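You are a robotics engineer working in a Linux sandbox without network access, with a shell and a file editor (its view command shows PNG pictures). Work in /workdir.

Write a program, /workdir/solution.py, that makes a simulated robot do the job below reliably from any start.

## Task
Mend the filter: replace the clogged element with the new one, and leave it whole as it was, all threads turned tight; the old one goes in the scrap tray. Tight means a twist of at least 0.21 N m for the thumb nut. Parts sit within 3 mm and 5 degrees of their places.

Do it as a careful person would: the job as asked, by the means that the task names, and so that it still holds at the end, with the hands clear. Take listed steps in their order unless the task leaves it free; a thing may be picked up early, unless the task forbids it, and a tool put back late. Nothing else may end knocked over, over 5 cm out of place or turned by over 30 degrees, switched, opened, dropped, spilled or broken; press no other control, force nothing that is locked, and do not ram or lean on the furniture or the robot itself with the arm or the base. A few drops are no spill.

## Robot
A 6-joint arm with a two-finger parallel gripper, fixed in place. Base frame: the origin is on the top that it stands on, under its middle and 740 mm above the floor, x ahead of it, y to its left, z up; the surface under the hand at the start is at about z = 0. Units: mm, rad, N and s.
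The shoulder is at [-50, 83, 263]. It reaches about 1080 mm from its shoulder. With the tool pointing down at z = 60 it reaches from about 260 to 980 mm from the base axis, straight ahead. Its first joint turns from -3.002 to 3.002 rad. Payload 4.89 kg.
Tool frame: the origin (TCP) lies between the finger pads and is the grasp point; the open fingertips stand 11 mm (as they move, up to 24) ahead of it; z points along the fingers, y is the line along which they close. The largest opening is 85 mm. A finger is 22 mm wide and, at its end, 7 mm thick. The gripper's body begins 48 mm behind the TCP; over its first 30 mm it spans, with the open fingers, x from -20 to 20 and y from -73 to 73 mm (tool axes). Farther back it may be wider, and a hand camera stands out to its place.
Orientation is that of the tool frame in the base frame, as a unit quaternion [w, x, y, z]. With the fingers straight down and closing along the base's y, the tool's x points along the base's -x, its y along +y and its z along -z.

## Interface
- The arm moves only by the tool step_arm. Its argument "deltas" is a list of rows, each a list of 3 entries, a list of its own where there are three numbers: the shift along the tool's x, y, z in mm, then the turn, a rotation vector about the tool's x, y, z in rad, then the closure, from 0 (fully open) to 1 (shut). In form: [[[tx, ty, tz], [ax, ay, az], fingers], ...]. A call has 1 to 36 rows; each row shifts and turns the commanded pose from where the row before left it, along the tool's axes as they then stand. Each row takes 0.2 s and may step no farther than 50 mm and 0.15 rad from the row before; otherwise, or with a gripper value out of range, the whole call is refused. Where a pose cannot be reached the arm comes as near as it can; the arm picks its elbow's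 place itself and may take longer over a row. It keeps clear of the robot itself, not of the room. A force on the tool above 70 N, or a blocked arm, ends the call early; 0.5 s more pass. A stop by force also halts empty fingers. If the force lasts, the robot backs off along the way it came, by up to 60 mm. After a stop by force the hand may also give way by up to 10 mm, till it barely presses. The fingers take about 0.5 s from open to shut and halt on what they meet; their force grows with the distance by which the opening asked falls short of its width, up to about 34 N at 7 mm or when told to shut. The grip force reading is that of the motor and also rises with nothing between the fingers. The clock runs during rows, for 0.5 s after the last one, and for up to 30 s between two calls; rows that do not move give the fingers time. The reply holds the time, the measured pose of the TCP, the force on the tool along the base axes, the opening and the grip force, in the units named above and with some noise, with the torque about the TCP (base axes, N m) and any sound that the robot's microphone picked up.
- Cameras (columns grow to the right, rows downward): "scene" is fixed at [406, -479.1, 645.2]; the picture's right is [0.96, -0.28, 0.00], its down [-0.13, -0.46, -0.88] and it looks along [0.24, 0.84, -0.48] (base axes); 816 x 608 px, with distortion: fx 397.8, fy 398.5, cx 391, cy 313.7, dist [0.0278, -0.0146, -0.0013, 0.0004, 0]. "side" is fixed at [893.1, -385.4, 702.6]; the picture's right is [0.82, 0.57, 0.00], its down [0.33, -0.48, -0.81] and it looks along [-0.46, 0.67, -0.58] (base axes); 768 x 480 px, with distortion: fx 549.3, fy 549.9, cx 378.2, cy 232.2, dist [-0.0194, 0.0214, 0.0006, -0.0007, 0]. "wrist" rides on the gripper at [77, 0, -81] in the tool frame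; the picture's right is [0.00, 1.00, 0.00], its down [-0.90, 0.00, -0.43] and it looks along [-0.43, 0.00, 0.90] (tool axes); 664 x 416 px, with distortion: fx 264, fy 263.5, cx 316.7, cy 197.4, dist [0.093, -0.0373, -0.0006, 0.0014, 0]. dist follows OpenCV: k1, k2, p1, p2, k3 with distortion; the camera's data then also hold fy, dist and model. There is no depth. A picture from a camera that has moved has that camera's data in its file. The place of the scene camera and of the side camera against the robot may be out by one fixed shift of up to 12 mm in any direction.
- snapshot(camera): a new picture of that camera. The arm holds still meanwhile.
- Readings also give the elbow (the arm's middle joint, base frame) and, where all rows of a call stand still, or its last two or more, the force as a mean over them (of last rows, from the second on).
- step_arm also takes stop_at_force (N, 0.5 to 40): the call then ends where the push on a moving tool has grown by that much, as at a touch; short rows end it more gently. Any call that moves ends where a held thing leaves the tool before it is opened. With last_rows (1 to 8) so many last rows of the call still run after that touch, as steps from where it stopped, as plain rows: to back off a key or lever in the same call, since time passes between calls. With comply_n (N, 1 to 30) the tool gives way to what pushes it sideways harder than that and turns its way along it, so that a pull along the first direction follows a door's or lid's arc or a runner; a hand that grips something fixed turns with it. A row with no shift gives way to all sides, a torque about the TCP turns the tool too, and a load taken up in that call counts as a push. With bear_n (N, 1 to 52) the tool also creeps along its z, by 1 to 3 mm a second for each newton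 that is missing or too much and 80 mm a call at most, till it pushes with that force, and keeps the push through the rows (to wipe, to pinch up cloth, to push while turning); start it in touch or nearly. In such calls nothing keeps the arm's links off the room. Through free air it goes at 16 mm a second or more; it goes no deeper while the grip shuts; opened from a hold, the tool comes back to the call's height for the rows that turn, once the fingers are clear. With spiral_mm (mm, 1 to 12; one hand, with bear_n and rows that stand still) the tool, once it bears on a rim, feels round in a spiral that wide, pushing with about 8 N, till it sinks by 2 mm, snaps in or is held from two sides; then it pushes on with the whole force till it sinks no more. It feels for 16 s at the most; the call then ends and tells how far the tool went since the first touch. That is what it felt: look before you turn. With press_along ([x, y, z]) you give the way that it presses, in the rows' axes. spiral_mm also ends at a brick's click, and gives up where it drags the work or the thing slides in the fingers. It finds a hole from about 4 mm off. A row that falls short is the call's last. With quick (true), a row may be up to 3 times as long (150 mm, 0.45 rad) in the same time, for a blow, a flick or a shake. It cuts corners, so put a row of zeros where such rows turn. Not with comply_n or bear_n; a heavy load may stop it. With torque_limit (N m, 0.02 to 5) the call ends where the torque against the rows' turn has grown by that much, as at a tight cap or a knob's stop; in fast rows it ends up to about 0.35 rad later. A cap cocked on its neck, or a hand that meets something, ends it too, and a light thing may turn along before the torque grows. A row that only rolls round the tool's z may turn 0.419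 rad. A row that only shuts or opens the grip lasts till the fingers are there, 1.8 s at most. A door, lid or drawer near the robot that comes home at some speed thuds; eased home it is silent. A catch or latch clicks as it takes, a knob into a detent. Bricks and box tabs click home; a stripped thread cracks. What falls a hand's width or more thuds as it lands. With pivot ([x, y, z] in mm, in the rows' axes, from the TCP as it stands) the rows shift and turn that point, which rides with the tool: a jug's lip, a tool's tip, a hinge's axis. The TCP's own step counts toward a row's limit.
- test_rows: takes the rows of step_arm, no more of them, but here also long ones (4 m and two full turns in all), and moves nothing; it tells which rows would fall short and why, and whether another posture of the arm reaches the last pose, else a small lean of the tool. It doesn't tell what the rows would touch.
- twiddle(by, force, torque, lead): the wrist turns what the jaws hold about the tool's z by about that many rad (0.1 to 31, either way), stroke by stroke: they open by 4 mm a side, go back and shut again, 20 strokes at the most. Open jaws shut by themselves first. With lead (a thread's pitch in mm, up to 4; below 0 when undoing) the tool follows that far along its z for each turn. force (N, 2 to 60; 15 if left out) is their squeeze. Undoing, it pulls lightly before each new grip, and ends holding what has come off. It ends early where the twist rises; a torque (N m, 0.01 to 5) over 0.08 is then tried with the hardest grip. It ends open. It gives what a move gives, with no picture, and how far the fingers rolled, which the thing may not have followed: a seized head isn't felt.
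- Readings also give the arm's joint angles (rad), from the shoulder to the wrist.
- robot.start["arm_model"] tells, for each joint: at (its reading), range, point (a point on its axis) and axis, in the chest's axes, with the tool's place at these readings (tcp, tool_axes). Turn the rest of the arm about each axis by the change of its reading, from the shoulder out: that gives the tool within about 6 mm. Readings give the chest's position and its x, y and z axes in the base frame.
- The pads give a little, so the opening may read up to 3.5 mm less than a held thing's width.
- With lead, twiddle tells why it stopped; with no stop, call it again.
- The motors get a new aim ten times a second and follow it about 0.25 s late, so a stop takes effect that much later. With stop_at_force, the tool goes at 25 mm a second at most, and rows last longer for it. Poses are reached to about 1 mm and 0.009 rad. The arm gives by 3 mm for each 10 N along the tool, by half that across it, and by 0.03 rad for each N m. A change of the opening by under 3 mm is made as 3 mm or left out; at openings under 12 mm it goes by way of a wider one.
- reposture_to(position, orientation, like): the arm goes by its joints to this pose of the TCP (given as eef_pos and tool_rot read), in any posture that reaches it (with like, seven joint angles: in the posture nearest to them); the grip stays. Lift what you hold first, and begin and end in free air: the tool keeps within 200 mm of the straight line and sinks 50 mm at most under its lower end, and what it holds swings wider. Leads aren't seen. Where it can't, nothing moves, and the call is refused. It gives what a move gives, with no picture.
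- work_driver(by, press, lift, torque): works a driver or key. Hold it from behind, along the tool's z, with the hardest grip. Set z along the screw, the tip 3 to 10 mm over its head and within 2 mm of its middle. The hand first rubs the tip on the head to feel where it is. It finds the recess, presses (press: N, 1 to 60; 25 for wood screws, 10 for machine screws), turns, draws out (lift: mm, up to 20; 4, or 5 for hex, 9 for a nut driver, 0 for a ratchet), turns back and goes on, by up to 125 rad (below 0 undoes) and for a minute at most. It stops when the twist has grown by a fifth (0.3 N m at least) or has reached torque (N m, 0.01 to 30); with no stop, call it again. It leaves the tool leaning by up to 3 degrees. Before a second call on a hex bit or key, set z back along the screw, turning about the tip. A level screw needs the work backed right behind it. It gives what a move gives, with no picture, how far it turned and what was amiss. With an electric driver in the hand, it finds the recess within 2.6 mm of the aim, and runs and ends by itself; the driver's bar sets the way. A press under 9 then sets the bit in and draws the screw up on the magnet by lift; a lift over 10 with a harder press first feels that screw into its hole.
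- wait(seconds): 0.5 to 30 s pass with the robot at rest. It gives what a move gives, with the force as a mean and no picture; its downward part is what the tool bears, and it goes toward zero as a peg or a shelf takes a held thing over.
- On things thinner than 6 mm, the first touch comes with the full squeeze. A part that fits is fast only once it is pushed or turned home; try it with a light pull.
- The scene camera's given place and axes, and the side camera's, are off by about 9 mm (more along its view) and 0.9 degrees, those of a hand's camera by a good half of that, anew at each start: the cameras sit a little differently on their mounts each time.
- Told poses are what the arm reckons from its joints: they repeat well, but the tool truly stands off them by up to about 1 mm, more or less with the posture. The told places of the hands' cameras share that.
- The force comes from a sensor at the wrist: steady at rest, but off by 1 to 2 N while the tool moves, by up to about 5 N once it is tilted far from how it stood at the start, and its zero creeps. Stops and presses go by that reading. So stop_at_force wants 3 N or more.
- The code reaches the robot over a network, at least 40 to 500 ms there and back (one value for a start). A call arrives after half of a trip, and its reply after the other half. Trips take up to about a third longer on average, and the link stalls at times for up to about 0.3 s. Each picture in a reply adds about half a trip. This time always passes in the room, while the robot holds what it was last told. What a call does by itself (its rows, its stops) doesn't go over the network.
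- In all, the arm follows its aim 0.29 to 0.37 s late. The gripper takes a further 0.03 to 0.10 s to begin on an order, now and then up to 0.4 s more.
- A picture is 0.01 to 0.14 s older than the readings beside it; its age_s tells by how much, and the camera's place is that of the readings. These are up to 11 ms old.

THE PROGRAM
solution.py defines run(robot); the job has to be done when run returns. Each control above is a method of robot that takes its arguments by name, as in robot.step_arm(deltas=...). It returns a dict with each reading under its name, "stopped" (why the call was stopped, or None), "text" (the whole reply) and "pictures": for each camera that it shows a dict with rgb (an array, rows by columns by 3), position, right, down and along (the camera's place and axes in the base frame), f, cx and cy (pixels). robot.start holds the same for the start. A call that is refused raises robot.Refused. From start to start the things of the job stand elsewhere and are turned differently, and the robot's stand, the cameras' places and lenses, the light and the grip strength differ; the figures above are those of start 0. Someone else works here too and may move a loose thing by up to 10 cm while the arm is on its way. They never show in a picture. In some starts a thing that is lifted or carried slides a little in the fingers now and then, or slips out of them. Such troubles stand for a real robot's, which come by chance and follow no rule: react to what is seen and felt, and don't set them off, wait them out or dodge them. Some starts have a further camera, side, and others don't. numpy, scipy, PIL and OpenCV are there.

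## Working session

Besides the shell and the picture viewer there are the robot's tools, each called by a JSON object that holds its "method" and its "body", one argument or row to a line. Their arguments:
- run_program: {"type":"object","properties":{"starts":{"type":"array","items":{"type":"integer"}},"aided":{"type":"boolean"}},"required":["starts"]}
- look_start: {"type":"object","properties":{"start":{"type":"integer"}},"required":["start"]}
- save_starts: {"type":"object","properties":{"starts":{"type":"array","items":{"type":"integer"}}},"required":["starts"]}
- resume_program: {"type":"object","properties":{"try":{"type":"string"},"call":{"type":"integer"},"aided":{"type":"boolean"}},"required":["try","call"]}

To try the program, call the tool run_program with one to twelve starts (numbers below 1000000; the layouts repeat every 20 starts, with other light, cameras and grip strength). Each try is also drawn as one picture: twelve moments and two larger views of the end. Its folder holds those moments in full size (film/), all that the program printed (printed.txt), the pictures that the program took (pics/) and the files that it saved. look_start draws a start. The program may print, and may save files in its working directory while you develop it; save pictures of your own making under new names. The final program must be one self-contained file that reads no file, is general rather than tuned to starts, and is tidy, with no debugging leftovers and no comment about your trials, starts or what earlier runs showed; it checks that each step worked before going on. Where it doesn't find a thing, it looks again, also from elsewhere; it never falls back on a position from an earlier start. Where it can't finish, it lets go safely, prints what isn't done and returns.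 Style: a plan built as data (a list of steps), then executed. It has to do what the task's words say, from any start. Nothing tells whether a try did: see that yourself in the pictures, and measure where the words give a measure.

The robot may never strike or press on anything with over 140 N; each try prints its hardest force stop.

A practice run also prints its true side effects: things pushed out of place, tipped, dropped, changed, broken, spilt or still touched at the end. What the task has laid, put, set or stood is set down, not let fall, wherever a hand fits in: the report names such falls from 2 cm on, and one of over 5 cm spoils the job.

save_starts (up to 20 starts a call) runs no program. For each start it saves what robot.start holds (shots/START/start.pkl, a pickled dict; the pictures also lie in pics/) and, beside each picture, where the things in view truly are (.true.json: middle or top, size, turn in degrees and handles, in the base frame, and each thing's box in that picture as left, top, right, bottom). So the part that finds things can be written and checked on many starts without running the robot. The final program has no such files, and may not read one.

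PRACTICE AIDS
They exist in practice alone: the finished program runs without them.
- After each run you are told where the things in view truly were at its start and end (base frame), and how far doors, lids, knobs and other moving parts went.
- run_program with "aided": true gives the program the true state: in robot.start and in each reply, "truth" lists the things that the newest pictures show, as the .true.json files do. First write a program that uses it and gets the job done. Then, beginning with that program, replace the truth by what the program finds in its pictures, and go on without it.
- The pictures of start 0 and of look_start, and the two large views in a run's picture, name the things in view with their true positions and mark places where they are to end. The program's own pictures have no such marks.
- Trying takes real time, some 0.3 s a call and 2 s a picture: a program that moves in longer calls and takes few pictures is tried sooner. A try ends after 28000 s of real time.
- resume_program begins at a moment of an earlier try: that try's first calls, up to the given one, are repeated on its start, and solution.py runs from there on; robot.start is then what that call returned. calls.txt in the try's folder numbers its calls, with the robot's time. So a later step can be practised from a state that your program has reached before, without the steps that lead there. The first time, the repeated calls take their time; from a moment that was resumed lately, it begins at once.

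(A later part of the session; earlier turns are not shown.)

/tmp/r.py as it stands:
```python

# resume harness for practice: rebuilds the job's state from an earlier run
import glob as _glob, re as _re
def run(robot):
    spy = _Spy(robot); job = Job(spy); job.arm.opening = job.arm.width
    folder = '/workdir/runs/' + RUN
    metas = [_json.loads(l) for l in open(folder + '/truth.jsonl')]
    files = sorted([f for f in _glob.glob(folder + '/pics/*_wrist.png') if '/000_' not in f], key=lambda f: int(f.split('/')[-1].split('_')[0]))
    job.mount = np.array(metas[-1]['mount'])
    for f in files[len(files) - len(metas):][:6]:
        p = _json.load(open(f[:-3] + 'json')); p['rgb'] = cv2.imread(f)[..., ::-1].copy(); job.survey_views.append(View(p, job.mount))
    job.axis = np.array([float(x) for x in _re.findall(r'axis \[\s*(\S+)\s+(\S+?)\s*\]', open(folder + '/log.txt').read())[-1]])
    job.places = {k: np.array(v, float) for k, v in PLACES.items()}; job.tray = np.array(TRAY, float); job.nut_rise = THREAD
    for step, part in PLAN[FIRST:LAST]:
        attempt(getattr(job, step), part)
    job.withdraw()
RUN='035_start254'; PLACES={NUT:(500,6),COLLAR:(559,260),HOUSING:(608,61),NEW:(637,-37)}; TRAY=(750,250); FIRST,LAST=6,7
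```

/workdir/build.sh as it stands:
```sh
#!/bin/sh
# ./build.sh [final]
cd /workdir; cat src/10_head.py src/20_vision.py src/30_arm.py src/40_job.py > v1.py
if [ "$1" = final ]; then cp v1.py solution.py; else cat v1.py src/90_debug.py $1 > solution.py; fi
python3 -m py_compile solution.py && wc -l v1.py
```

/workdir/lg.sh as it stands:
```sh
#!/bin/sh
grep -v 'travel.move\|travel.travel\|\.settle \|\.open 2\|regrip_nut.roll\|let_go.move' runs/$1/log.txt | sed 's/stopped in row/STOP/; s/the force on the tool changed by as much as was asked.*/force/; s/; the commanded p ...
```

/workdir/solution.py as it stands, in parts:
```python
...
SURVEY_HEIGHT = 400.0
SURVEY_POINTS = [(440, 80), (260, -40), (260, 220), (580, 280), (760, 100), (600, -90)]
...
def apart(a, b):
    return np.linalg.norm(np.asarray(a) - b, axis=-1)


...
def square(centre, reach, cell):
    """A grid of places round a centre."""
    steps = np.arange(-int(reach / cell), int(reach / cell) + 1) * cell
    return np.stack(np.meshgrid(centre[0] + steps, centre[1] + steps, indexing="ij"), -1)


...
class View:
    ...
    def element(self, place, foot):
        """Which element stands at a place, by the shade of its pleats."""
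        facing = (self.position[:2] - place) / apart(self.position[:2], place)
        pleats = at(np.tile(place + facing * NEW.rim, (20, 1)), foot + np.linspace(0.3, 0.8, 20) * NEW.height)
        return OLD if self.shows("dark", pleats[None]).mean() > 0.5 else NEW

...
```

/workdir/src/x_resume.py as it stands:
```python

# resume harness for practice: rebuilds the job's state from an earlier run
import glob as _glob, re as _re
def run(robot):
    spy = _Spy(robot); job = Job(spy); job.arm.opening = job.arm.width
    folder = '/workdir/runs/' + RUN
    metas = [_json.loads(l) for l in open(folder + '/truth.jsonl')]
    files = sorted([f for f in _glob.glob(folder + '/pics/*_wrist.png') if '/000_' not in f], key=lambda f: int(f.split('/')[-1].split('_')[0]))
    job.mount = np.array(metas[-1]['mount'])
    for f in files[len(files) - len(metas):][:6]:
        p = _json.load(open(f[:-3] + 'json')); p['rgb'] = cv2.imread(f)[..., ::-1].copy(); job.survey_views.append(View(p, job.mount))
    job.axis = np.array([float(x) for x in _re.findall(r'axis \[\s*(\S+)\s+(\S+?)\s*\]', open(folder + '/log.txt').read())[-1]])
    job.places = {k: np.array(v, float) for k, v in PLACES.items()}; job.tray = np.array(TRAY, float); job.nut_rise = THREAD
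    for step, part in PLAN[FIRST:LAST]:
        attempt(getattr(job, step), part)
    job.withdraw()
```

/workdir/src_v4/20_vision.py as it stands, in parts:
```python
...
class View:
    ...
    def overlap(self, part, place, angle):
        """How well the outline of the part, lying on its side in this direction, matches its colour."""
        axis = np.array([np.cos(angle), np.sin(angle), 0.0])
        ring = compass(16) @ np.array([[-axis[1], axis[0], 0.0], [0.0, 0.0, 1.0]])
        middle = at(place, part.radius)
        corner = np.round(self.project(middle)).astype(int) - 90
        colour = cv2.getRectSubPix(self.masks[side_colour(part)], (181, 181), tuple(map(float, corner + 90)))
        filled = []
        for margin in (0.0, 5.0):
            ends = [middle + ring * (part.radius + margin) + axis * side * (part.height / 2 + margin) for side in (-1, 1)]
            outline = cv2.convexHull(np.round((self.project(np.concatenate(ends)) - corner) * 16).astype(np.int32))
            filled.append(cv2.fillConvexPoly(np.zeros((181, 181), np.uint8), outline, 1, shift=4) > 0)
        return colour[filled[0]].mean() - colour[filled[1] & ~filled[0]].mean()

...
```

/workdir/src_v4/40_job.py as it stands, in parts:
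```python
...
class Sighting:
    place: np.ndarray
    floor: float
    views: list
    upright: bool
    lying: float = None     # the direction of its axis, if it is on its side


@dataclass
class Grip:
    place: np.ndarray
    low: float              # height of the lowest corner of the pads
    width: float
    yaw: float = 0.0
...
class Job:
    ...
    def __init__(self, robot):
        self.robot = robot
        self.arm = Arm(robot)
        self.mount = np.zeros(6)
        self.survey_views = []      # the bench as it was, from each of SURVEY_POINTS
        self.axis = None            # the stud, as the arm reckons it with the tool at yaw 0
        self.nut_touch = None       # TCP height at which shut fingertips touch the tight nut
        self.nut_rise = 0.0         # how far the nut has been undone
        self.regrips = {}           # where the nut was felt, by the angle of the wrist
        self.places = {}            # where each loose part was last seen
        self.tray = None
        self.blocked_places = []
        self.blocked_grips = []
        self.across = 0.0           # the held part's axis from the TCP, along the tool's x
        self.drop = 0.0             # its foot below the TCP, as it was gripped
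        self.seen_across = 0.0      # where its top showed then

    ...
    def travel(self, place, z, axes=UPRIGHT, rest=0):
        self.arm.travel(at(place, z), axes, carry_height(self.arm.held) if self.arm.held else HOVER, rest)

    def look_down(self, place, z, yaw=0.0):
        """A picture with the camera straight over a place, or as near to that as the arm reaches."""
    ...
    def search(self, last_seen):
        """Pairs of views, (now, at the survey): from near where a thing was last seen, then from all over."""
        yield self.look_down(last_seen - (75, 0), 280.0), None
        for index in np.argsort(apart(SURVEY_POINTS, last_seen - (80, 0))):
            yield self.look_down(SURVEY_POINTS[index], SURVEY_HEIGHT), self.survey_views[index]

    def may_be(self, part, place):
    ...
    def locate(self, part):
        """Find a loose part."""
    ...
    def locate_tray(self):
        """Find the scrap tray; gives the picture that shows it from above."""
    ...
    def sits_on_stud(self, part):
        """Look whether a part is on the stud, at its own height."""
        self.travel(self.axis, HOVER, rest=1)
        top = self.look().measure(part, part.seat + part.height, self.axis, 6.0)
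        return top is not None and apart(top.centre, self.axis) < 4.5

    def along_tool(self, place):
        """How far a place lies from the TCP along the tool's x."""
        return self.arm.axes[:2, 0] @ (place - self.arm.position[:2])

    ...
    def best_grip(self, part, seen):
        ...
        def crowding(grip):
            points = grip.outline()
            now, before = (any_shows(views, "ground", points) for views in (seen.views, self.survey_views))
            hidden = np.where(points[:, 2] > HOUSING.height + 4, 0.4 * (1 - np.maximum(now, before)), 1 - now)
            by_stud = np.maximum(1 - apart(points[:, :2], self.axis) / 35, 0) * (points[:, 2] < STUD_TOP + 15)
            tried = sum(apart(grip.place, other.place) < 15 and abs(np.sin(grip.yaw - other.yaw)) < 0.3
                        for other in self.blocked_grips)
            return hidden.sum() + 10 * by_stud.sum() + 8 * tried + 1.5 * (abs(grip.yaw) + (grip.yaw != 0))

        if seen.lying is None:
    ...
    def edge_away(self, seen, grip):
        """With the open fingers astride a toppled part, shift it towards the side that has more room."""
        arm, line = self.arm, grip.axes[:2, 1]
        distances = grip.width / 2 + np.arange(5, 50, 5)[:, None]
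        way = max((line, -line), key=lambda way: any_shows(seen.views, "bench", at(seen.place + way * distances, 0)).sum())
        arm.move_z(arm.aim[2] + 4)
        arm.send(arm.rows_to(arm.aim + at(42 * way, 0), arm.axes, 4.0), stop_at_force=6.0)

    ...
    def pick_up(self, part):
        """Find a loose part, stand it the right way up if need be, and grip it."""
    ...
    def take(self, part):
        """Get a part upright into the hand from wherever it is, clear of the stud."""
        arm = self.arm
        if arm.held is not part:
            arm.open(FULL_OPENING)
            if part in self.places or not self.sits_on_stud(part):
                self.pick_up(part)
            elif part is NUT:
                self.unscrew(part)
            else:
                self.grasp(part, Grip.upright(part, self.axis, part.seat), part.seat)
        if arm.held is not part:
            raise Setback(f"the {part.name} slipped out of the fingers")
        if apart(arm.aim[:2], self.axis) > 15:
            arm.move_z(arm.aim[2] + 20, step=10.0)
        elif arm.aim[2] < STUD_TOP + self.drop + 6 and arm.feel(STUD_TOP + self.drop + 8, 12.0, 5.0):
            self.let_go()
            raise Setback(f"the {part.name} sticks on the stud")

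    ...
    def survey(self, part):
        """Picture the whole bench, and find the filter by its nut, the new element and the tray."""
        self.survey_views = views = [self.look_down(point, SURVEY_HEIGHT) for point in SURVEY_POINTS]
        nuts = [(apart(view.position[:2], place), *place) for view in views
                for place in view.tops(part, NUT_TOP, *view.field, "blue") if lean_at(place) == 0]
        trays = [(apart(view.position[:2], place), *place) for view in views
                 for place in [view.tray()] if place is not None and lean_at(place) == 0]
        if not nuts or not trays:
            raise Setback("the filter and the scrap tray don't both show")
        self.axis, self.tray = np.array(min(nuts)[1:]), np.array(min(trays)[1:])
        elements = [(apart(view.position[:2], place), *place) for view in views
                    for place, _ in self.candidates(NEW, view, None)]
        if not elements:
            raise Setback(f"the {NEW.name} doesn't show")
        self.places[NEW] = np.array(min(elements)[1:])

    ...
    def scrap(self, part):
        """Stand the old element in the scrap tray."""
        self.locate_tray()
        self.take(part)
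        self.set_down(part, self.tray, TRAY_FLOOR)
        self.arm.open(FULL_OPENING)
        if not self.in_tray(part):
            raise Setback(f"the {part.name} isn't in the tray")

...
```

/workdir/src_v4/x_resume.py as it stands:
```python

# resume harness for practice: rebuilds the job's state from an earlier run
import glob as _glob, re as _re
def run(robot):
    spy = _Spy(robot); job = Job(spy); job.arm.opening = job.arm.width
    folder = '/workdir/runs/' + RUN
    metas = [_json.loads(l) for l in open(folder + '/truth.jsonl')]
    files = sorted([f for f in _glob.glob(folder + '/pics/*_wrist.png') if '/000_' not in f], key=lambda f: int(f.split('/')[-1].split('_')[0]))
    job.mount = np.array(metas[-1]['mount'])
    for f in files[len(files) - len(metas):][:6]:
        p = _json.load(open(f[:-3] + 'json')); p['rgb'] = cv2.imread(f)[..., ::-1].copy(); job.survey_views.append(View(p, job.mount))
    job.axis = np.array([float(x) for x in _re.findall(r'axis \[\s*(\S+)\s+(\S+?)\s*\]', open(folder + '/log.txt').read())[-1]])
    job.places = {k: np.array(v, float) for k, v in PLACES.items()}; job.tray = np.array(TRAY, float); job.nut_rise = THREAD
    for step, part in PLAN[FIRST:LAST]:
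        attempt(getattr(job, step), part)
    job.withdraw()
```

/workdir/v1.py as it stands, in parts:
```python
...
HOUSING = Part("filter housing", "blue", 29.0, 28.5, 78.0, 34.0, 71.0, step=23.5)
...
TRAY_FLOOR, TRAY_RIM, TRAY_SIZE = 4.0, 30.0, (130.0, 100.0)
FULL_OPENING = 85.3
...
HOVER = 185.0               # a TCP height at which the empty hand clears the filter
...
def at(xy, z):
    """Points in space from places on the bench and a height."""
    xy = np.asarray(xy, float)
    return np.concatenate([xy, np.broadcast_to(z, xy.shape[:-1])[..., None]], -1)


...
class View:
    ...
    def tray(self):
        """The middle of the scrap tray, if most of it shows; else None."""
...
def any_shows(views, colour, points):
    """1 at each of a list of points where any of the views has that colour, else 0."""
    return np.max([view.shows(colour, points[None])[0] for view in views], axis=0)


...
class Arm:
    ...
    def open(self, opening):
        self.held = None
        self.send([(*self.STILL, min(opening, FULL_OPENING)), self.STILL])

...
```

```bash
cd /workdir && python3 - <<'EOF'
p='src/40_job.py'
s=open(p).read()
s=s.replace('''            hidden = np.where(points[:, 2] > HOUSING.height + 4, 0.4 * (1 - np.maximum(now, before)), 1 - now)
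''','''            hidden = np.where(points[:, 2] > HOUSING.height + 4, 0.4 * (1 - np.maximum(now, before)), 1 - now)
            past_wall = now * seen.off_its_floor(points) * (points[:, 2] < TRAY_RIM)
''')
s=s.replace('''            return hidden.sum() + 10 * by_stud.sum() + 8 * tried + 1.5 * (abs(grip.yaw) + (grip.yaw != 0))
''','''            return np.sum(hidden + 2 * past_wall + 10 * by_stud) + 8 * tried + 1.5 * (abs(grip.yaw) + (grip.yaw != 0))
''')
s=s.replace('''    lying: float = None     # the direction of its axis, if it is on its side

''','''    lying: float = None     # the direction of its axis, if it is on its side

    def off_its_floor(self, points):
        """1 at points that are not over the free bench or, for a part in the tray, not over the tray."""
        bench = any_shows(self.views, "bench", points)
        return bench if self.floor == TRAY_FLOOR else 1 - bench

''')
s=s.replace('''        way = max((line, -line), key=lambda way: any_shows(seen.views, "bench", at(seen.place + way * distances, 0)).sum())
''','''        way = min((line, -line), key=lambda way: seen.off_its_floor(at(seen.place + way * distances, 0)).sum())
''')
s=s.replace('''        """Stand the old element in the scrap tray."""
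        self.locate_tray()
        self.take(part)
''','''        """Stand the old element in the scrap tray, unless it has come to rest there already."""
        self.locate_tray()
        if self.is_loose(part) and self.locate(part).floor == TRAY_FLOOR:
            return
        self.take(part)
''')
s=s.replace('''            if part in self.places or not self.sits_on_stud(part):
                self.pick_up(part)
''','''            if self.is_loose(part):
                self.pick_up(part)
''')
s=s.replace('''    def along_tool(self, place):
''','''    def is_loose(self, part):
        """Whether a part is neither in the hand nor on the stud."""
        return self.arm.held is not part and (part in self.places or not self.sits_on_stud(part))

    def along_tool(self, place):
''')
open(p,'w').write(s)
EOF
./lg.sh 038_start261 200 | awk '/===== scrap/{f=1} f' | head -50; grep -n 'places\|measure.*->' runs/038_start261/log.txt | head -0; ./lg.sh 038_start261 200 | grep -A3 'SNAP park.look' | grep measure | head; ./lg.sh 038_start262 200 | grep '!!!\|=====\|examine \['
```

```text
===== scrap ['clogged element'] axis [499.65 140.2 ] mount [-4.36  1.21  3.71] [-0.25 -0.16  0.44]
194 t 349.4 SNAP scrap.locate_tray.search.look_down.look 
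       tray [] -> [722.98 180.71]
       tray [] -> [722.98 180.71]
197 t 353.7 SNAP scrap.take.sits_on_stud.look 
       measure ['clogged element', 90.0, ([499.65, 140.2 ])] -> [499.23 140.49] r 20.47 sup 0.90 q 0.36
       sits_on_stud ['clogged element'] -> True
199 t 357.4 scrap.take.grasp.close_on.feel 6 {'saf': 5.0} p [499.6, 140.9, 92.5] F [-0.2, 0.5, 1.0] Tz 0.0 w 64.4 j6 0.012 ff 0.0 
200 t 359.9 scrap.take.grasp.close_on.grasp 7  p [499.6, 140.9, 92.5] F [0.16, 0.49, 1.13] Tz 0.0 w 42.0 j6 0.012 ff 41.2 
201 t 359.9 SNAP scrap.take.grasp.look ('HELD', ([0.4, 0.1, 0.5]), 'tilt', 0)
       measure ['clogged element', (90.0), ([499.6, 140.9])] -> [499.03 141.23] r 20.80 sup 0.49 q 0.10
202 t 365.4 scrap.take.feel 21 {'saf': 12.0} p [499.9, 140.8, 193.4] F [0.1, 1.0, 0.2] Tz -0.03 w 42.0 j6 0.012 ff 41.5 
!!! INJECTED DROP clogged element at 91
!!! Setback: the clogged element slipped out of the fingers; trying again.
209 t 374.8 SNAP scrap.locate_tray.search.look_down.look 
       tray [] -> [724.99 181.15]
       tray [] -> [724.99 181.15]
212 t 379.1 SNAP scrap.take.sits_on_stud.look 
       measure ['clogged element', 90.0, ([499.65, 140.2 ])] -> None
       sits_on_stud ['clogged element'] -> False
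215 t 382.3 SNAP scrap.take.pick_up.locate.search.look_down.look 
       candidates ['clogged element', None] -> []
218 t 386.1 SNAP scrap.take.pick_up.locate.search.look_down.look 
       patches ['clogged element'] -> [([762.41, 166.36]), ([490.41,   6.36]), ([490.41,  10.36]), ([490.41,   8.36]), ([492.41,   4.36]), ([492.41,   6.36]), ([492.41,   8.36]), ([490.41,  12.36]), (
       candidates ['clogged element'] -> [(([762.41, 166.36]), 0.0)]
220 t 389.8 SNAP scrap.take.pick_up.locate.examine.look_down.look 
       measure ['clogged element', 50.0, ([762.41, 166.36])] -> None
222 t 391.9 SNAP scrap.take.pick_up.locate.examine.look_down.look 
       fit_lying (([750.35, 165.92]), (-0.026950601665892027), (0.8233968615531921))
       examine ['clogged element', ([762.41, 166.36]), 0.0] -> (([750.35, 165.92]), 4.0, False, (-0.026950601665892027))
       free_place [] -> [535.65 -83.8 ]
       best_grip ['clogged element'] -> Grip(place=([750.35, 165.92]), low=12.4, width=42.0, yaw=(-0.026950601665892027), lean=(0.0))
226 t 400.4 scrap.take.pick_up.reposition.close_on.feel 16 {'saf': 5.0} p [750.2, 165.7, 47.7] F [0.4, 1.3, 2.4] Tz 0.02 w 64.4 j6 0.068 ff 0.2 STOP 16: force
227 t 401.5 scrap.take.pick_up.reposition.close_on.edge_away.move 1  p [750.0, 165.6, 51.3] F [-0.5, 1.1, 1.0] Tz -0.03 w 64.4 j6 0.068 ff 0.1 
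228 t 404.5 scrap.take.pick_up.reposition.close_on.edge_away 11 {'saf': 6.0} p [749.2, 124.4, 51.7] F [-0.1, 1.0, 1.4] Tz 0.0 w 64.4 j6 0.009 ff 0.3 
229 t 406.2 scrap.take.pick_up.reposition.close_on.move 4  p [749.1, 124.4, 114.7] F [-0.3, 0.4, 0.1] Tz -0.01 w 64.4 j6 0.009 ff 0.1 
!!! Setback: the hand met something on its way down to the clogged element; trying again.
232 t 409.6 SNAP scrap.locate_tray.search.look_down.look 
       tray [] -> [725.92 164.16]
       tray [] -> [725.92 164.16]
235 t 412.7 SNAP scrap.take.pick_up.locate.search.look_down.look 
       candidates ['clogged element', None] -> []
238 t 416.8 SNAP scrap.take.pick_up.locate.search.look_down.look 
       patches ['clogged element'] -> [([746.61, 141.56])]
       candidates ['clogged element'] -> [(([746.61, 141.56]), 0.0)]
240 t 419.7 SNAP scrap.take.pick_up.locate.examine.look_down.look 
       measure ['clogged element', 50.0, ([746.61, 141.56])] -> None
242 t 421.8 SNAP scrap.take.pick_up.locate.examine.look_down.look 
       fit_lying (([746.  , 141.84]), (-0.013673455222304787), (0.8424075841903687))
       examine ['clogged element', ([746.61, 141.56]), 0.0] -> (([746.  , 141.84]), 4.0, False, (-0.013673455222304787))
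       measure ['thumb nut', 17.0, ([495.65,   8.2 ])] -> [496.87   8.55] r 14.82 sup 0.96 q 0.45
       measure ['sealing collar', 9.0, ([439.65, 260.2 ])] -> [440.44 260.46] r 12.44 sup 1.00 q 0.61
       measure ['filter housing', 78.0, ([587.65, 232.2 ])] -> [587.05 231.85] r 28.67 sup 0.94 q 0.57
       measure ['magnet ring', 12.0, ([351.65, 284.2 ])] -> [351.07 284.47] r 15.86 sup 0.88 q 0.46
!!! INJECTz ('scrap', 'clogged element'), ('fit', 'thumb nut') []
===== survey ['thumb nut'] axis None mount [0. 0. 0.] [0. 0. 0.]
===== gauge ['thumb nut'] axis [498.66 143.64] mount [0. 0. 0.] [0. 0. 0.]
===== unscrew ['thumb nut'] axis [500.17 139.9 ] mount [-5.13  2.69 -4.95] [-0.09 -0.02 -0.  ]
===== park ['thumb nut'] axis [500.17 139.9 ] mount [-5.13  2.69 -4.95] [-0.09 -0.02 -0.  ]
===== park ['sealing collar'] axis [500.17 139.9 ] mount [-5.13  2.69 -4.95] [-0.09 -0.02 -0.  ]
===== park ['filter housing'] axis [500.17 139.9 ] mount [-5.13  2.69 -4.95] [-0.09 -0.02 -0.  ]
!!! INJECTED DROP filter housing at 65
!!! Setback: the filter housing slipped out of the fingers; trying again.
       examine ['filter housing', ([779.18,  73.07]), 0.0] -> (([774.63,  75.52]), 0.0, False, (-0.600048665971685))
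       examine ['filter housing', ([543.37, -96.32]), 0.0] -> (([531.08, -95.82]), 0.0, False, (-0.0010330417855388685))
       examine ['filter housing', ([530.7 , -96.31]), 0.0] -> (([532.23, -97.32]), 0.0, False, None)
       examine ['filter housing', ([546.38, -96.61]), 0.0] -> (([538.36, -96.97]), 0.0, False, (-0.011148070819001488))
       examine ['filter housing', ([532.02, -97.68]), 0.0] -> (([532.06, -97.22]), 0.0, True, None)
===== park ['magnet ring'] axis [500.17 139.9 ] mount [-5.13  2.69 -4.95] [-0.09 -0.02 -0.  ]
===== scrap ['clogged element'] axis [500.17 139.9 ] mount [-5.13  2.69 -4.95] [-0.09 -0.02 -0.  ]
!!! INJECTED DROP clogged element at 73
!!! Setback: the clogged element slipped out of the fingers; trying again.
       examine ['clogged element', ([695.27,  22.48]), 0.0] -> (([685.85,  28.43]), 4.0, False, (-0.4577461073688047))
!!! Setback: the hand met something on its way down to the clogged element; trying again.
       examine ['clogged element', ([864.83,  73.23]), 0.0] -> (([864.81,  74.37]), 0.0, True, None)
!!! Setback: that is not the clogged element; trying again.
       examine ['clogged element', ([709.86,  57.86]), 0.0] -> (([699.95,  61.83]), 4.0, False, (-0.40419695978888015))
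       examine ['clogged element', ([ 631.17, -100.92]), 0.0] -> (([ 631.24, -101.58]), 0.0, False, (-0.03574714934115364))
       examine ['clogged element', ([ 631.98, -101.56]), 0.0] -> (([ 631.86, -101.51]), 0.0, True, None)
===== fit ['new element'] axis [500.17 139.9 ] mount [-5.13  2.69 -4.95] [-0.09 -0.02 -0.  ]
       examine ['new element', ([864.81,  73.96]), 0.0] -> (([864.85,  73.74]), 0.0, True, None)
!!! Setback: the new element didn't go onto the stud; trying again.
       examine ['new element', ([543.75, -76.54]), 0.0] -> (([543.73, -76.4 ]), 0.0, True, None)
===== fit ['magnet ring'] axis [500.17 139.9 ] mount [-5.13  2.69 -4.95] [-0.09 -0.02 -0.  ]
       examine ['magnet ring', ([449.09, -73.42]), 0.0] -> (([448.55, -73.49]), 0.0, True, None)
===== fit ['filter housing'] axis [500.17 139.9 ] mount [-5.13  2.69 -4.95] [-0.09 -0.02 -0.  ]
       examine ['filter housing', ([644.85, 190.71]), 0.0] -> (([644.95, 190.5 ]), 0.0, True, None)
===== fit ['sealing collar'] axis [500.17 139.9 ] mount [-5.13  2.69 -4.95] [-0.09 -0.02 -0.  ]
       examine ['sealing collar', ([404.7 , 235.86]), 0.0] -> (([404.97, 235.78]), 0.0, True, None)
===== fit ['thumb nut'] axis [500.17 139.9 ] mount [-5.13  2.69 -4.95] [-0.09 -0.02 -0.  ]
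       examine ['thumb nut', ([500.41,   8.04]), 0.0] -> (([500.3 ,   7.92]), 0.0, True, None)
!!! Setback: the thumb nut slipped out of the fingers; trying again.
       examine ['thumb nut', ([ 499.43, -108.36]), 0.0] -> (([ 500.42, -109.29]), 0.0, True, None)
!!! INJECTED DROP thumb nut at 50
!!! Setback: the thumb nut slipped out of the fingers; trying again.
       examine ['thumb nut', ([407.85,  67.31]), 0.0] -> (([407.34,  66.74]), 0.0, False, None)
!!! Setback: the thumb nut slipped out of the fingers; trying again.
       examine ['thumb nut', ([536.44, -89.92]), 0.0] -> (([536.6 , -89.43]), 0.0, False, None)
       examine ['thumb nut', ([537.68, -87.53]), 0.0] -> (([537.53, -88.38]), 0.0, False, (-0.04001591267736204))
       examine ['thumb nut', ([537.14, -88.66]), 0.0] -> (([537.91, -87.87]), 0.0, True, None)
===== screw_down ['thumb nut'] axis [500.17 139.9 ] mount [-5.13  2.69 -4.95] [-0.09 -0.02 -0.  ]
===== tighten ['thumb nut'] axis [500.17 139.9 ] mount [-5.13  2.69 -4.95] [-0.09 -0.02 -0.  ]
!!! The nut took a twist of 0.33 N m.
===== inspect ['thumb nut'] axis [500.17 139.9 ] mount [-5.13  2.69 -4.95] [-0.09 -0.02 -0.  ]
!!! The filter is whole again with the new element, and the old one is in the scrap tray.
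===== withdraw [] axis [500.17 139.9 ] mount [-5.13  2.69 -4.95] [-0.09 -0.02 -0.  ]
```

```bash
cd /workdir && python3 - <<'EOF'
p='src/40_job.py'
s=open(p).read()
s=s.replace('''        """Look whether a part is on the stud, at its own height."""
        self.travel(self.axis, HOVER, rest=1)
''','''        """Look, past the open fingers, whether a part is on the stud at its own height."""
        self.arm.opening = FULL_OPENING
        self.travel(self.axis, HOVER, rest=1)
''')
open(p,'w').write(s)
EOF
grep -n "INJECTED DROP clogged" -B3 -A8 runs/038_start261/log.txt | cut -c1-170; sed -n '200,210p' runs/038_start261/calls.txt | cut -c1-150; head -c 1500 runs/038_start261/truth.jsonl | tail -c 1200; ./lg.sh 038_start261 200 | grep "new element" | head -3
```

```text
323-202 t 365.4 scrap.take.feel 21 {'stop_at_force': 12.0} p [499.9, 140.8, 193.4] F [0.1, 1.0, 0.2] T [-0.13, 0.01, -0.03] w 42.0 j6 0.012 ff 41.5 
324-203 t 366.4 scrap.set_down.travel.travel.move 1  p [499.6, 140.7, 210.4] F [-0.4, -0.1, 0.1] T [0.03, -0.07, -0.01] w 42.0 j6 0.012 ff 41.1 
325-204 t 368.7 scrap.set_down.travel.travel.move 7  p [611.2, 161.2, 210.2] F [0.34, 0.16, 0.49] T [-0.01, -0.04, -0.01] w 51.6 j6 0.045 ff 0.1 heard: thud, thud
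326:!!! INJECTED DROP clogged element at 91
327-205 t 370.2 scrap.set_down.travel.travel.move 1  p [611.1, 161.3, 210.2] F [-0.25, -0.18, 0.41] T [0.01, -0.03, -0.02] w 0.0 j6 0.045 ff 33.7 
328-206 t 371.9 scrap.set_down.travel.travel.move.open 2  p [611.1, 161.3, 210.1] F [-0.25, -0.12, 0.38] T [0.02, -0.04, 0.0] w 56.4 j6 0.045 ff 0.0 
329-!!! Setback: the clogged element slipped out of the fingers; trying again.
330-207 t 373.1 scrap.locate_tray.search.look_down.travel.travel.move 2  p [611.1, 161.5, 279.6] F [0.3, 0.2, 0.4] T [-0.04, 0.04, 0.0] w 56.4 j6 0.045 ff 0.1 
331-208 t 374.8 scrap.locate_tray.search.look_down.travel.travel.move 4  p [724.6, 182.1, 279.6] F [0.1, 1.1, 0.9] T [-0.15, 0.0, 0.0] w 56.4 j6 0.068 ff 0.1 
332-209 t 374.8 SNAP scrap.locate_tray.search.look_down.look 
333-       tray [] -> [724.99 181.15]
334-       tray [] -> [724.99 181.15]
200 359.9 s step_arm
201 360.1 s snapshot
202 365.4 s step_arm
203 366.4 s step_arm
204 368.7 s step_arm
205 370.2 s step_arm
206 371.9 s step_arm
207 373.1 s step_arm
208 374.8 s step_arm
209 375.1 s snapshot
210 376.7 s step_arm
}, {"name": "filter housing", "centre": [500.0, 140.0, 73.0], "size": [58.0, 58.0, 78.0], "yaw": 0.0, "tilt": 0, "foot_top_z": [34.0, 112.0]}, {"name": "sealing collar", "centre": [500.0, 140.0, 116.0], "size": [26.0, 26.0, 9.0], "yaw": 0.0, "tilt": 0, "foot_top_z": [112.0, 121.0]}, {"name": "thumb nut", "centre": [500.0, 140.0, 129.0], "size": [32.0, 32.0, 17.0], "yaw": 0.0, "tilt": 0, "foot_top_z": [121.0, 138.0]}, {"name": "scrap tray", "top": [724.0, 180.0, 4.0], "size": [116.0, 86.0], "yaw": 7.0}]}
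{"n": 5, "who": "survey.look_down.look", "held": null, "mount": [0.0, 0.0, 0.0, 0.0, 0.0, 0.0], "eef": [294.2, -38.6, 400.0], "rot": [-0.224, 0.002, 0.975, 0.0], "truth": [{"name": "new element", "centre": [600.0, 37.0, 25.0], "size": [42.0, 42.0, 50.0], "yaw": -11.0, "tilt": 0, "foot_top_z": [0.0, 50.0]}, {"name": "filter housing", "centre": [500.0, 140.0, 73.0], "size": [58.0, 58.0, 78.0], "yaw": 0.0, "tilt": 0, "foot_top_z": [34.0, 112.0]}, {"name": "sealing collar", "centre": [500.0, 140.0, 116.0], "size": [26.0, 26.0, 9.0], "yaw": 0.0, "tilt": 0, "foot_top_z": [112.0, 121.0]}, {"name": "thumb nut", "centre": [500.0, 140.0, 129.0], "size": [32.0, 32.0, 17.0], "yaw": 0.0, "tilt":       candidates ['new element', None] -> [(([595.36,  42.3 ]), 0.0)]
       candidates ['new element', None] -> [(([596.6,  45. ]), 0.0)]
       candidates ['new element', None] -> [(([555.85, 127.03]), 0.0)]
```

```bash
cd /workdir && sed -i 's/for step, part in PLAN\[FIRST:LAST\]:/for step, part in STEPS:/' src/x_resume.py && cp src/x_resume.py /tmp/r.py && echo "RUN='038_start261'; PLACES={NUT:(496.9,8.5),COLLAR:(440.4,260.5),HOUSING:(587,231.9),MAGNET:(351,284.5),NEW:(600,37)}; TRAY=(724,181); STEPS=[('scrap',OLD),('park',OLD),('scrap',OLD)]" >> /tmp/r.py && ./build.sh /tmp/r.py
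```

```text
1134 v1.py
```

{"method": "resume_program", "body": {
  "try": "038_start261",
  "call": 206,
  "aided": true
}}

```text
start 261: the program ran to its end; ended at 626 s after 149 calls; force stops 0; side effects: none; picture: runs/039_start261/film.png
truly, at the start (base frame, mm): new element middle [600.0, 37.0, 25.0], turned -11.0 degrees; filter housing middle [500.0, 140.0, 73.0], turned 0.0 degrees; sealing collar middle [500.0, 140.0, 116.0], turned 0.0 degrees; thumb nut middle [500.0, 140.0, 129.0], turned 0.0 degrees; scrap tray top [724.0, 180.0, 4.0], turned 7.0 degrees
truly, at the end (base frame, mm): new element middle [600.0, 37.0, 25.0], turned -11.0 degrees; magnet ring middle [352.0, 285.0, 6.0], turned 0.0 degrees; filter housing middle [588.0, 232.0, 39.0], turned 1.0 degrees; sealing collar middle [441.0, 260.0, 5.0], turned 33.0 degrees; thumb nut middle [498.0, 8.0, 9.0], turned 160.0 degrees; clogged element middle [727.0, 179.0, 29.0], turned 33.0 degrees; scrap tray top [726.0, 180.0, 4.0], turned 7.0 degrees; scrap tray middle [726.0, 180.0, 15.0], turned -173.0 degrees; leaflet middle [569.0, 410.0, 133.0], turned -15.0 degrees; torch middle [880.0, -35.0, 22.0], turned -13.0 degrees
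Setback: the hand met something on its way down to the clogged element; trying again.
Setback: the hand met something on its way down to the clogged element; trying again.
```

```bash
cd /workdir && ./lg.sh 039_start261 210 | grep -v 'SNAP\|patches\|tray \[\]\|candidates' | head -70
```

```text
===== scrap ['clogged element'] axis [499.65 140.2 ] mount [-4.36  1.21  3.71] [-0.25 -0.16  0.44]
       measure ['clogged element', 90.0, ([499.65, 140.2 ])] -> None
       sits_on_stud ['clogged element'] -> False
       measure ['clogged element', 50.0, ([762.09, 165.22])] -> None
       fit_lying (([751.29, 166.35]), (-0.033748247506120155), (0.7930186986923218))
       examine ['clogged element', ([762.09, 165.22]), 0.0] -> (([751.29, 166.35]), 4.0, False, (-0.033748247506120155))
===== park ['clogged element'] axis [499.65 140.2 ] mount [-4.36  1.21  3.71] [-0.25 -0.16  0.44]
       measure ['clogged element', 50.0, ([745.89, 166.12])] -> None
       fit_lying (([747.36, 166.58]), (-0.02259483692743358), (0.7767362594604492))
       examine ['clogged element', ([745.89, 166.12]), 0.0] -> (([747.36, 166.58]), 4.0, False, (-0.02259483692743358))
       free_place [] -> [535.65 -83.8 ]
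       best_grip ['clogged element'] -> Grip(place=([747.36, 166.58]), low=12.4, width=50.0, yaw=(1.548201489867463), lean=(0.0))
30 t 414.0 park.take.pick_up.reposition.close_on.feel 17 {'saf': 5.0} p [747.4, 166.1, 45.2] F [-0.1, 1.2, 2.5] Tz -0.01 w 72.4 j6 -1.494 ff 0.1 STOP 17: force
31 t 415.1 park.take.pick_up.reposition.close_on.edge_away.move 1  p [747.4, 166.3, 49.4] F [0.3, 1.0, 0.4] Tz -0.02 w 72.4 j6 -1.494 ff 0.1 
32 t 418.2 park.take.pick_up.reposition.close_on.edge_away 11 {'saf': 6.0} p [705.6, 167.1, 49.0] F [0.8, 0.3, 0.6] Tz -0.01 w 72.4 j6 -1.491 ff 0.0 
33 t 419.9 park.take.pick_up.reposition.close_on.move 4  p [705.2, 167.1, 114.5] F [-0.5, 0.8, 0.6] Tz 0.01 w 72.4 j6 -1.491 ff 0.0 
!!! Setback: the hand met something on its way down to the clogged element; trying again.
       measure ['clogged element', 50.0, ([713.98, 166.64])] -> None
       fit_lying (([716.63, 166.18]), (-0.03961950469311093), (0.783358097076416))
       examine ['clogged element', ([713.98, 166.64]), 0.0] -> (([716.63, 166.18]), 4.0, False, (-0.03961950469311093))
       free_place [] -> [535.65 -83.8 ]
       best_grip ['clogged element'] -> Grip(place=([716.63, 166.18]), low=12.4, width=42.0, yaw=(-0.03961950469311093), lean=(0.0))
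47 t 442.5 park.take.pick_up.reposition.close_on.feel 16 {'saf': 5.0} p [716.9, 166.0, 47.3] F [0.5, 1.2, 2.3] Tz 0.01 w 64.4 j6 0.093 ff 0.2 STOP 16: force
48 t 443.6 park.take.pick_up.reposition.close_on.edge_away.move 1  p [716.8, 165.9, 51.4] F [0.5, 1.0, 0.2] Tz -0.01 w 64.4 j6 0.091 ff 0.0 
49 t 446.7 park.take.pick_up.reposition.close_on.edge_away 11 {'saf': 6.0} p [718.5, 207.4, 51.2] F [0.1, 0.4, 0.8] Tz -0.02 w 64.4 j6 0.154 ff 0.0 
50 t 448.4 park.take.pick_up.reposition.close_on.move 4  p [717.9, 207.6, 114.9] F [-0.2, 1.1, 0.7] Tz -0.02 w 64.4 j6 0.154 ff 0.0 
!!! Setback: the hand met something on its way down to the clogged element; trying again.
       measure ['clogged element', 50.0, ([724.08, 191.42])] -> None
       fit_lying (([718.5 , 193.74]), (0.0006830461058044968), (0.8203022480010986))
       examine ['clogged element', ([724.08, 191.42]), 0.0] -> (([718.5 , 193.74]), 4.0, False, (0.0006830461058044968))
       free_place [] -> [535.65 -83.8 ]
       best_grip ['clogged element'] -> Grip(place=([718.5 , 193.74]), low=12.4, width=50.0, yaw=(1.571479372900701), lean=(0.0))
64 t 471.9 park.take.pick_up.reposition.close_on.feel 17 {'saf': 5.0} p [718.6, 192.6, 33.3] F [-0.3, 1.3, 1.1] Tz 0.01 w 72.4 j6 -1.478 ff 0.1 
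65 t 474.4 park.take.pick_up.reposition.close_on.grasp 7  p [718.6, 192.6, 33.3] F [-0.38, 1.39, 1.39] Tz 0.0 w 50.0 j6 -1.478 ff 41.3 
66 t 477.6 park.take.pick_up.reposition.move 12  p [718.3, 193.3, 209.9] F [0.0, 1.6, 0.0] Tz -0.01 w 50.0 j6 -1.477 ff 41.7 
67 t 483.1 park.take.pick_up.reposition.move 23  p [534.3, -82.0, 210.1] F [0.6, 1.1, 1.1] Tz -0.01 w 50.0 j6 1.122 ff 41.2 
68 t 491.0 park.take.pick_up.reposition.lower.feel 35 {'saf': 5.0} p [534.9, -82.3, 35.6] F [0.0, 0.9, 0.2] Tz 0.0 w 50.0 j6 1.122 ff 42.0 
69 t 493.2 park.take.pick_up.reposition.lower.feel 18 {'saf': 4.0} p [534.7, -82.4, 29.7] F [0.3, 0.9, 1.8] Tz 0.0 w 50.0 j6 1.122 ff 41.4 STOP 8: force
       measure ['clogged element', 50.0, ([541.48, -84.28])] -> None
       fit_lying (([534.71, -82.47]), (0.008606716397481895), (0.8008924722671509))
       examine ['clogged element', ([541.48, -84.28]), 0.0] -> (([534.71, -82.47]), 0.0, False, (0.008606716397481895))
       free_place [] -> [535.65 -83.8 ]
86 t 522.0 park.take.pick_up.reposition.close_on.feel 18 {'saf': 5.0} p [547.8, -82.9, 30.2] F [2.0, 3.0, -2.3] Tz 0.45 w 64.4 j6 -0.183 ff 0.1 
87 t 524.9 park.take.pick_up.reposition.close_on.grasp 7  p [547.8, -82.8, 30.3] F [2.2, 2.83, -2.12] Tz 0.42 w 41.2 j6 -0.185 ff 40.2 
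88 t 526.9 park.take.pick_up.reposition.move 6  p [547.4, -82.5, 110.6] F [3.0, 3.0, -3.3] Tz 0.43 w 41.2 j6 -0.185 ff 40.2 
89 t 530.2 park.take.pick_up.reposition.move 12  p [526.2, -83.7, 111.0] F [0.5, -0.8, 0.9] Tz 0.01 w 41.2 j6 -0.56 ff 40.3 
90 t 533.7 park.take.pick_up.reposition.lower.feel 13 {'saf': 5.0} p [526.3, -84.8, 45.5] F [0.6, -0.5, 1.0] Tz -0.02 w 41.2 j6 -0.562 ff 39.6 
91 t 536.2 park.take.pick_up.reposition.lower.feel 18 {'saf': 4.0} p [526.5, -84.6, 37.9] F [0.3, -1.2, 2.4] Tz 0.01 w 41.2 j6 -0.56 ff 40.1 STOP 9: force
       measure ['clogged element', 50.0, ([535.64, -84.03])] -> [536.53 -84.41] r 20.45 sup 1.00 q 0.55
       shows_end [50.0] -> True
       upside_down ['clogged element', ([536.53, -84.41]), 50.0] -> False
       examine ['clogged element', ([535.64, -84.03]), 0.0] -> (([536.53, -84.41]), 0.0, True, None)
       best_grip ['clogged element'] -> Grip(place=([536.53, -84.41]), low=(30.0), width=42.0, yaw=(0.0), lean=(0.0))
103 t 554.1 park.take.pick_up.grasp.close_on.feel 13 {'saf': 5.0} p [536.5, -85.2, 53.0] F [-0.1, 0.6, 1.1] Tz 0.01 w 64.0 j6 -0.454 ff 0.0 
104 t 556.5 park.take.pick_up.grasp.close_on.grasp 7  p [536.5, -85.3, 53.1] F [-0.17, 0.46, 1.6] Tz 0.01 w 41.2 j6 -0.454 ff 41.2 
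       measure ['clogged element', (50.0), ([536.5, -85.3])] -> [535.58 -85.05] r 20.82 sup 0.59 q 0.20
       element [([536.53, -84.41]), 0.0] -> clogged element
106 t 558.4 park.take.move 3  p [536.1, -85.0, 73.0] F [-0.7, 0.6, -0.4] Tz 0.0 w 41.2 j6 -0.454 ff 41.8 
       free_place [] -> [563.65 -59.8 ]
       measure ['clogged element', (115.1), ([563. , -59.4])] -> [562.96 -59.16] r 20.29 sup 0.72 q 0.25
       measure ['clogged element', (107.1), ([563. , -59.4])] -> [570.12 -58.76] r 22.24 sup 0.88 q 0.16
       measure ['clogged element', (99.1), ([563. , -59.4])] -> None
       slide ['clogged element'] -> 0.0
111 t 567.4 park.set_down.lower.feel 12 {'saf': 5.0} p [564.1, -60.7, 60.5] F [0.4, 0.1, 0.1] Tz 0.01 w 41.2 j6 -0.382 ff 41.2 
112 t 570.0 park.set_down.lower.feel 20 {'saf': 4.0} p [563.9, -60.7, 53.1] F [0.1, 0.3, 0.8] Tz 0.01 w 41.2 j6 -0.384 ff 41.4 STOP 9: force
       measure ['clogged element', 50.0, ([563.65, -59.8 ])] -> [563.41 -60.35] r 20.56 sup 0.98 q 0.54
===== scrap ['clogged element'] axis [499.65 140.2 ] mount [-4.36  1.21  3.71] [-0.25 -0.16  0.44]
       measure ['clogged element', 50.0, ([563.63, -60.79])] -> [564.06 -60.22] r 20.46 sup 1.00 q 0.56
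       shows_end [50.0] -> True
       upside_down ['clogged element', ([564.06, -60.22]), 50.0] -> False
```

```bash
cd /workdir && python3 - <<'EOF'
p='src/40_job.py'
s=open(p).read()
s=s.replace('''        self.survey_views = []      # the bench as it was, from each of SURVEY_POINTS
''','''        self.viewpoints = np.array(SURVEY_POINTS, float)
        self.survey_views = []      # the bench as it was, from each of the viewpoints
''')
s=s.replace('''        for index in np.argsort(apart(SURVEY_POINTS, last_seen - (80, 0))):
            yield self.look_down(SURVEY_POINTS[index], SURVEY_HEIGHT), self.survey_views[index]
''','''        for index in np.argsort(apart(self.viewpoints, last_seen - (80, 0))):
            yield self.look_down(self.viewpoints[index], SURVEY_HEIGHT), self.survey_views[index]
''')
s=s.replace('''        """Picture the whole bench, and find the filter by its nut, the new element and the tray."""
        self.survey_views = views = [self.look_down(point, SURVEY_HEIGHT) for point in SURVEY_POINTS]
''','''        """Picture the whole bench, each time from new places; find the filter's nut, the tray and the new element."""
        if self.survey_views:
            self.viewpoints += (15.0, 10.0)
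        self.survey_views = views = [self.look_down(point, SURVEY_HEIGHT) for point in self.viewpoints]
''')
open(p,'w').write(s)
EOF
./build.sh final; awk 'length>120{print FILENAME": "FNR": "length}' solution.py; python3 -m pyflakes solution.py 2>&1 | head; grep -n "open(\|import \|truth\|start" solution.py | grep -v "arm.open\|self.open"
```

```text
1137 v1.py
solution.py: 280: 122
python3.13: No module named pyflakes
7:from dataclasses import dataclass, replace
9:import cv2
10:import numpy as np
11:from scipy import ndimage
12:from scipy.optimize import least_squares, minimize
13:from scipy.spatial.transform import Rotation
58:THREAD = 8.0                # the nut's way from the start of the thread to the collar
373:    starts = [np.r_[place, angle] for place in square(guess, 8, 4.0).reshape(-1, 2)
375:    start = min(starts, key=mismatch)
376:    best = minimize(mismatch, start, method="Nelder-Mead",
377:                    options={"initial_simplex": start + np.vstack([np.zeros(3), np.diag([3, 3, 0.2])]), "maxfev": 150})
414:        self.reading = robot.start
525:    def open(self, opening):
```

```bash
cd /workdir && python3 - <<'EOF'
p='src/20_vision.py'
s=open(p).read()
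s=s.replace('''            ends = [middle + ring * (part.radius + margin) + axis * side * (part.height / 2 + margin) for side in (-1, 1)]
''','''            rim, half = middle + ring * (part.radius + margin), axis * (part.height / 2 + margin)
            ends = [rim - half, rim + half]
''')
s=s.replace('''    starts = [np.r_[place, angle] for place in square(guess, 8, 4.0).reshape(-1, 2)
              for angle in np.arange(12) * np.pi / 12]
    start = min(starts, key=mismatch)
    best = minimize(mismatch, start, method="Nelder-Mead",
                    options={"initial_simplex": start + np.vstack([np.zeros(3), np.diag([3, 3, 0.2])]), "maxfev": 150})
''','''    poses = [np.r_[place, angle] for place in square(guess, 8, 4.0).reshape(-1, 2)
             for angle in np.arange(12) * np.pi / 12]
    rough = min(poses, key=mismatch)
    best = minimize(mismatch, rough, method="Nelder-Mead",
                    options={"initial_simplex": rough + np.vstack([np.zeros(3), np.diag([3, 3, 0.2])]), "maxfev": 150})
''')
open(p,'w').write(s)
EOF
./build.sh final; awk 'length>120{print FILENAME": "FNR": "length}' solution.py; rm -rf src_v5; cp -r src src_v5; sed -n 385,410p solution.py
```

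```text
1138 v1.py
    for view in views:
        view.remount(mount)
        top = view.measure(NUT, NUT_TOP, centre, 25.0, tolerance=0.2)
        if top is not None:
            overhead = apart(view.position[:2], centre) < 30
            spread = top.radius / (view.position[2] - NUT_TOP) if overhead else None
            sightings.append((view, view.project(at(top.centre, NUT_TOP)), spread))

    def errors(unknown):
        terms = [unknown[:3] / 5.0, unknown[3:6] / 0.008]
        for view, pixel, spread in sightings:
            view.remount(unknown[:6])
            terms.append((view.project(at(unknown[6:], NUT_TOP)) - pixel) / 0.3)
            if spread:
                terms.append([(spread * (view.position[2] - NUT_TOP) - NUT.rim) / 0.4])
        return np.concatenate(terms)

    best = least_squares(errors, np.r_[mount, centre], x_scale=[1, 1, 1, 0.005, 0.005, 0.005, 1, 1],
                         loss="soft_l1", f_scale=3.0).x
    return best[:6], best[6:], len(sightings)

# ---------------------------------------------------------------- moving

class Arm:
    """Moves in the base frame, keeping track of the commanded pose and of what the fingers hold."""
```

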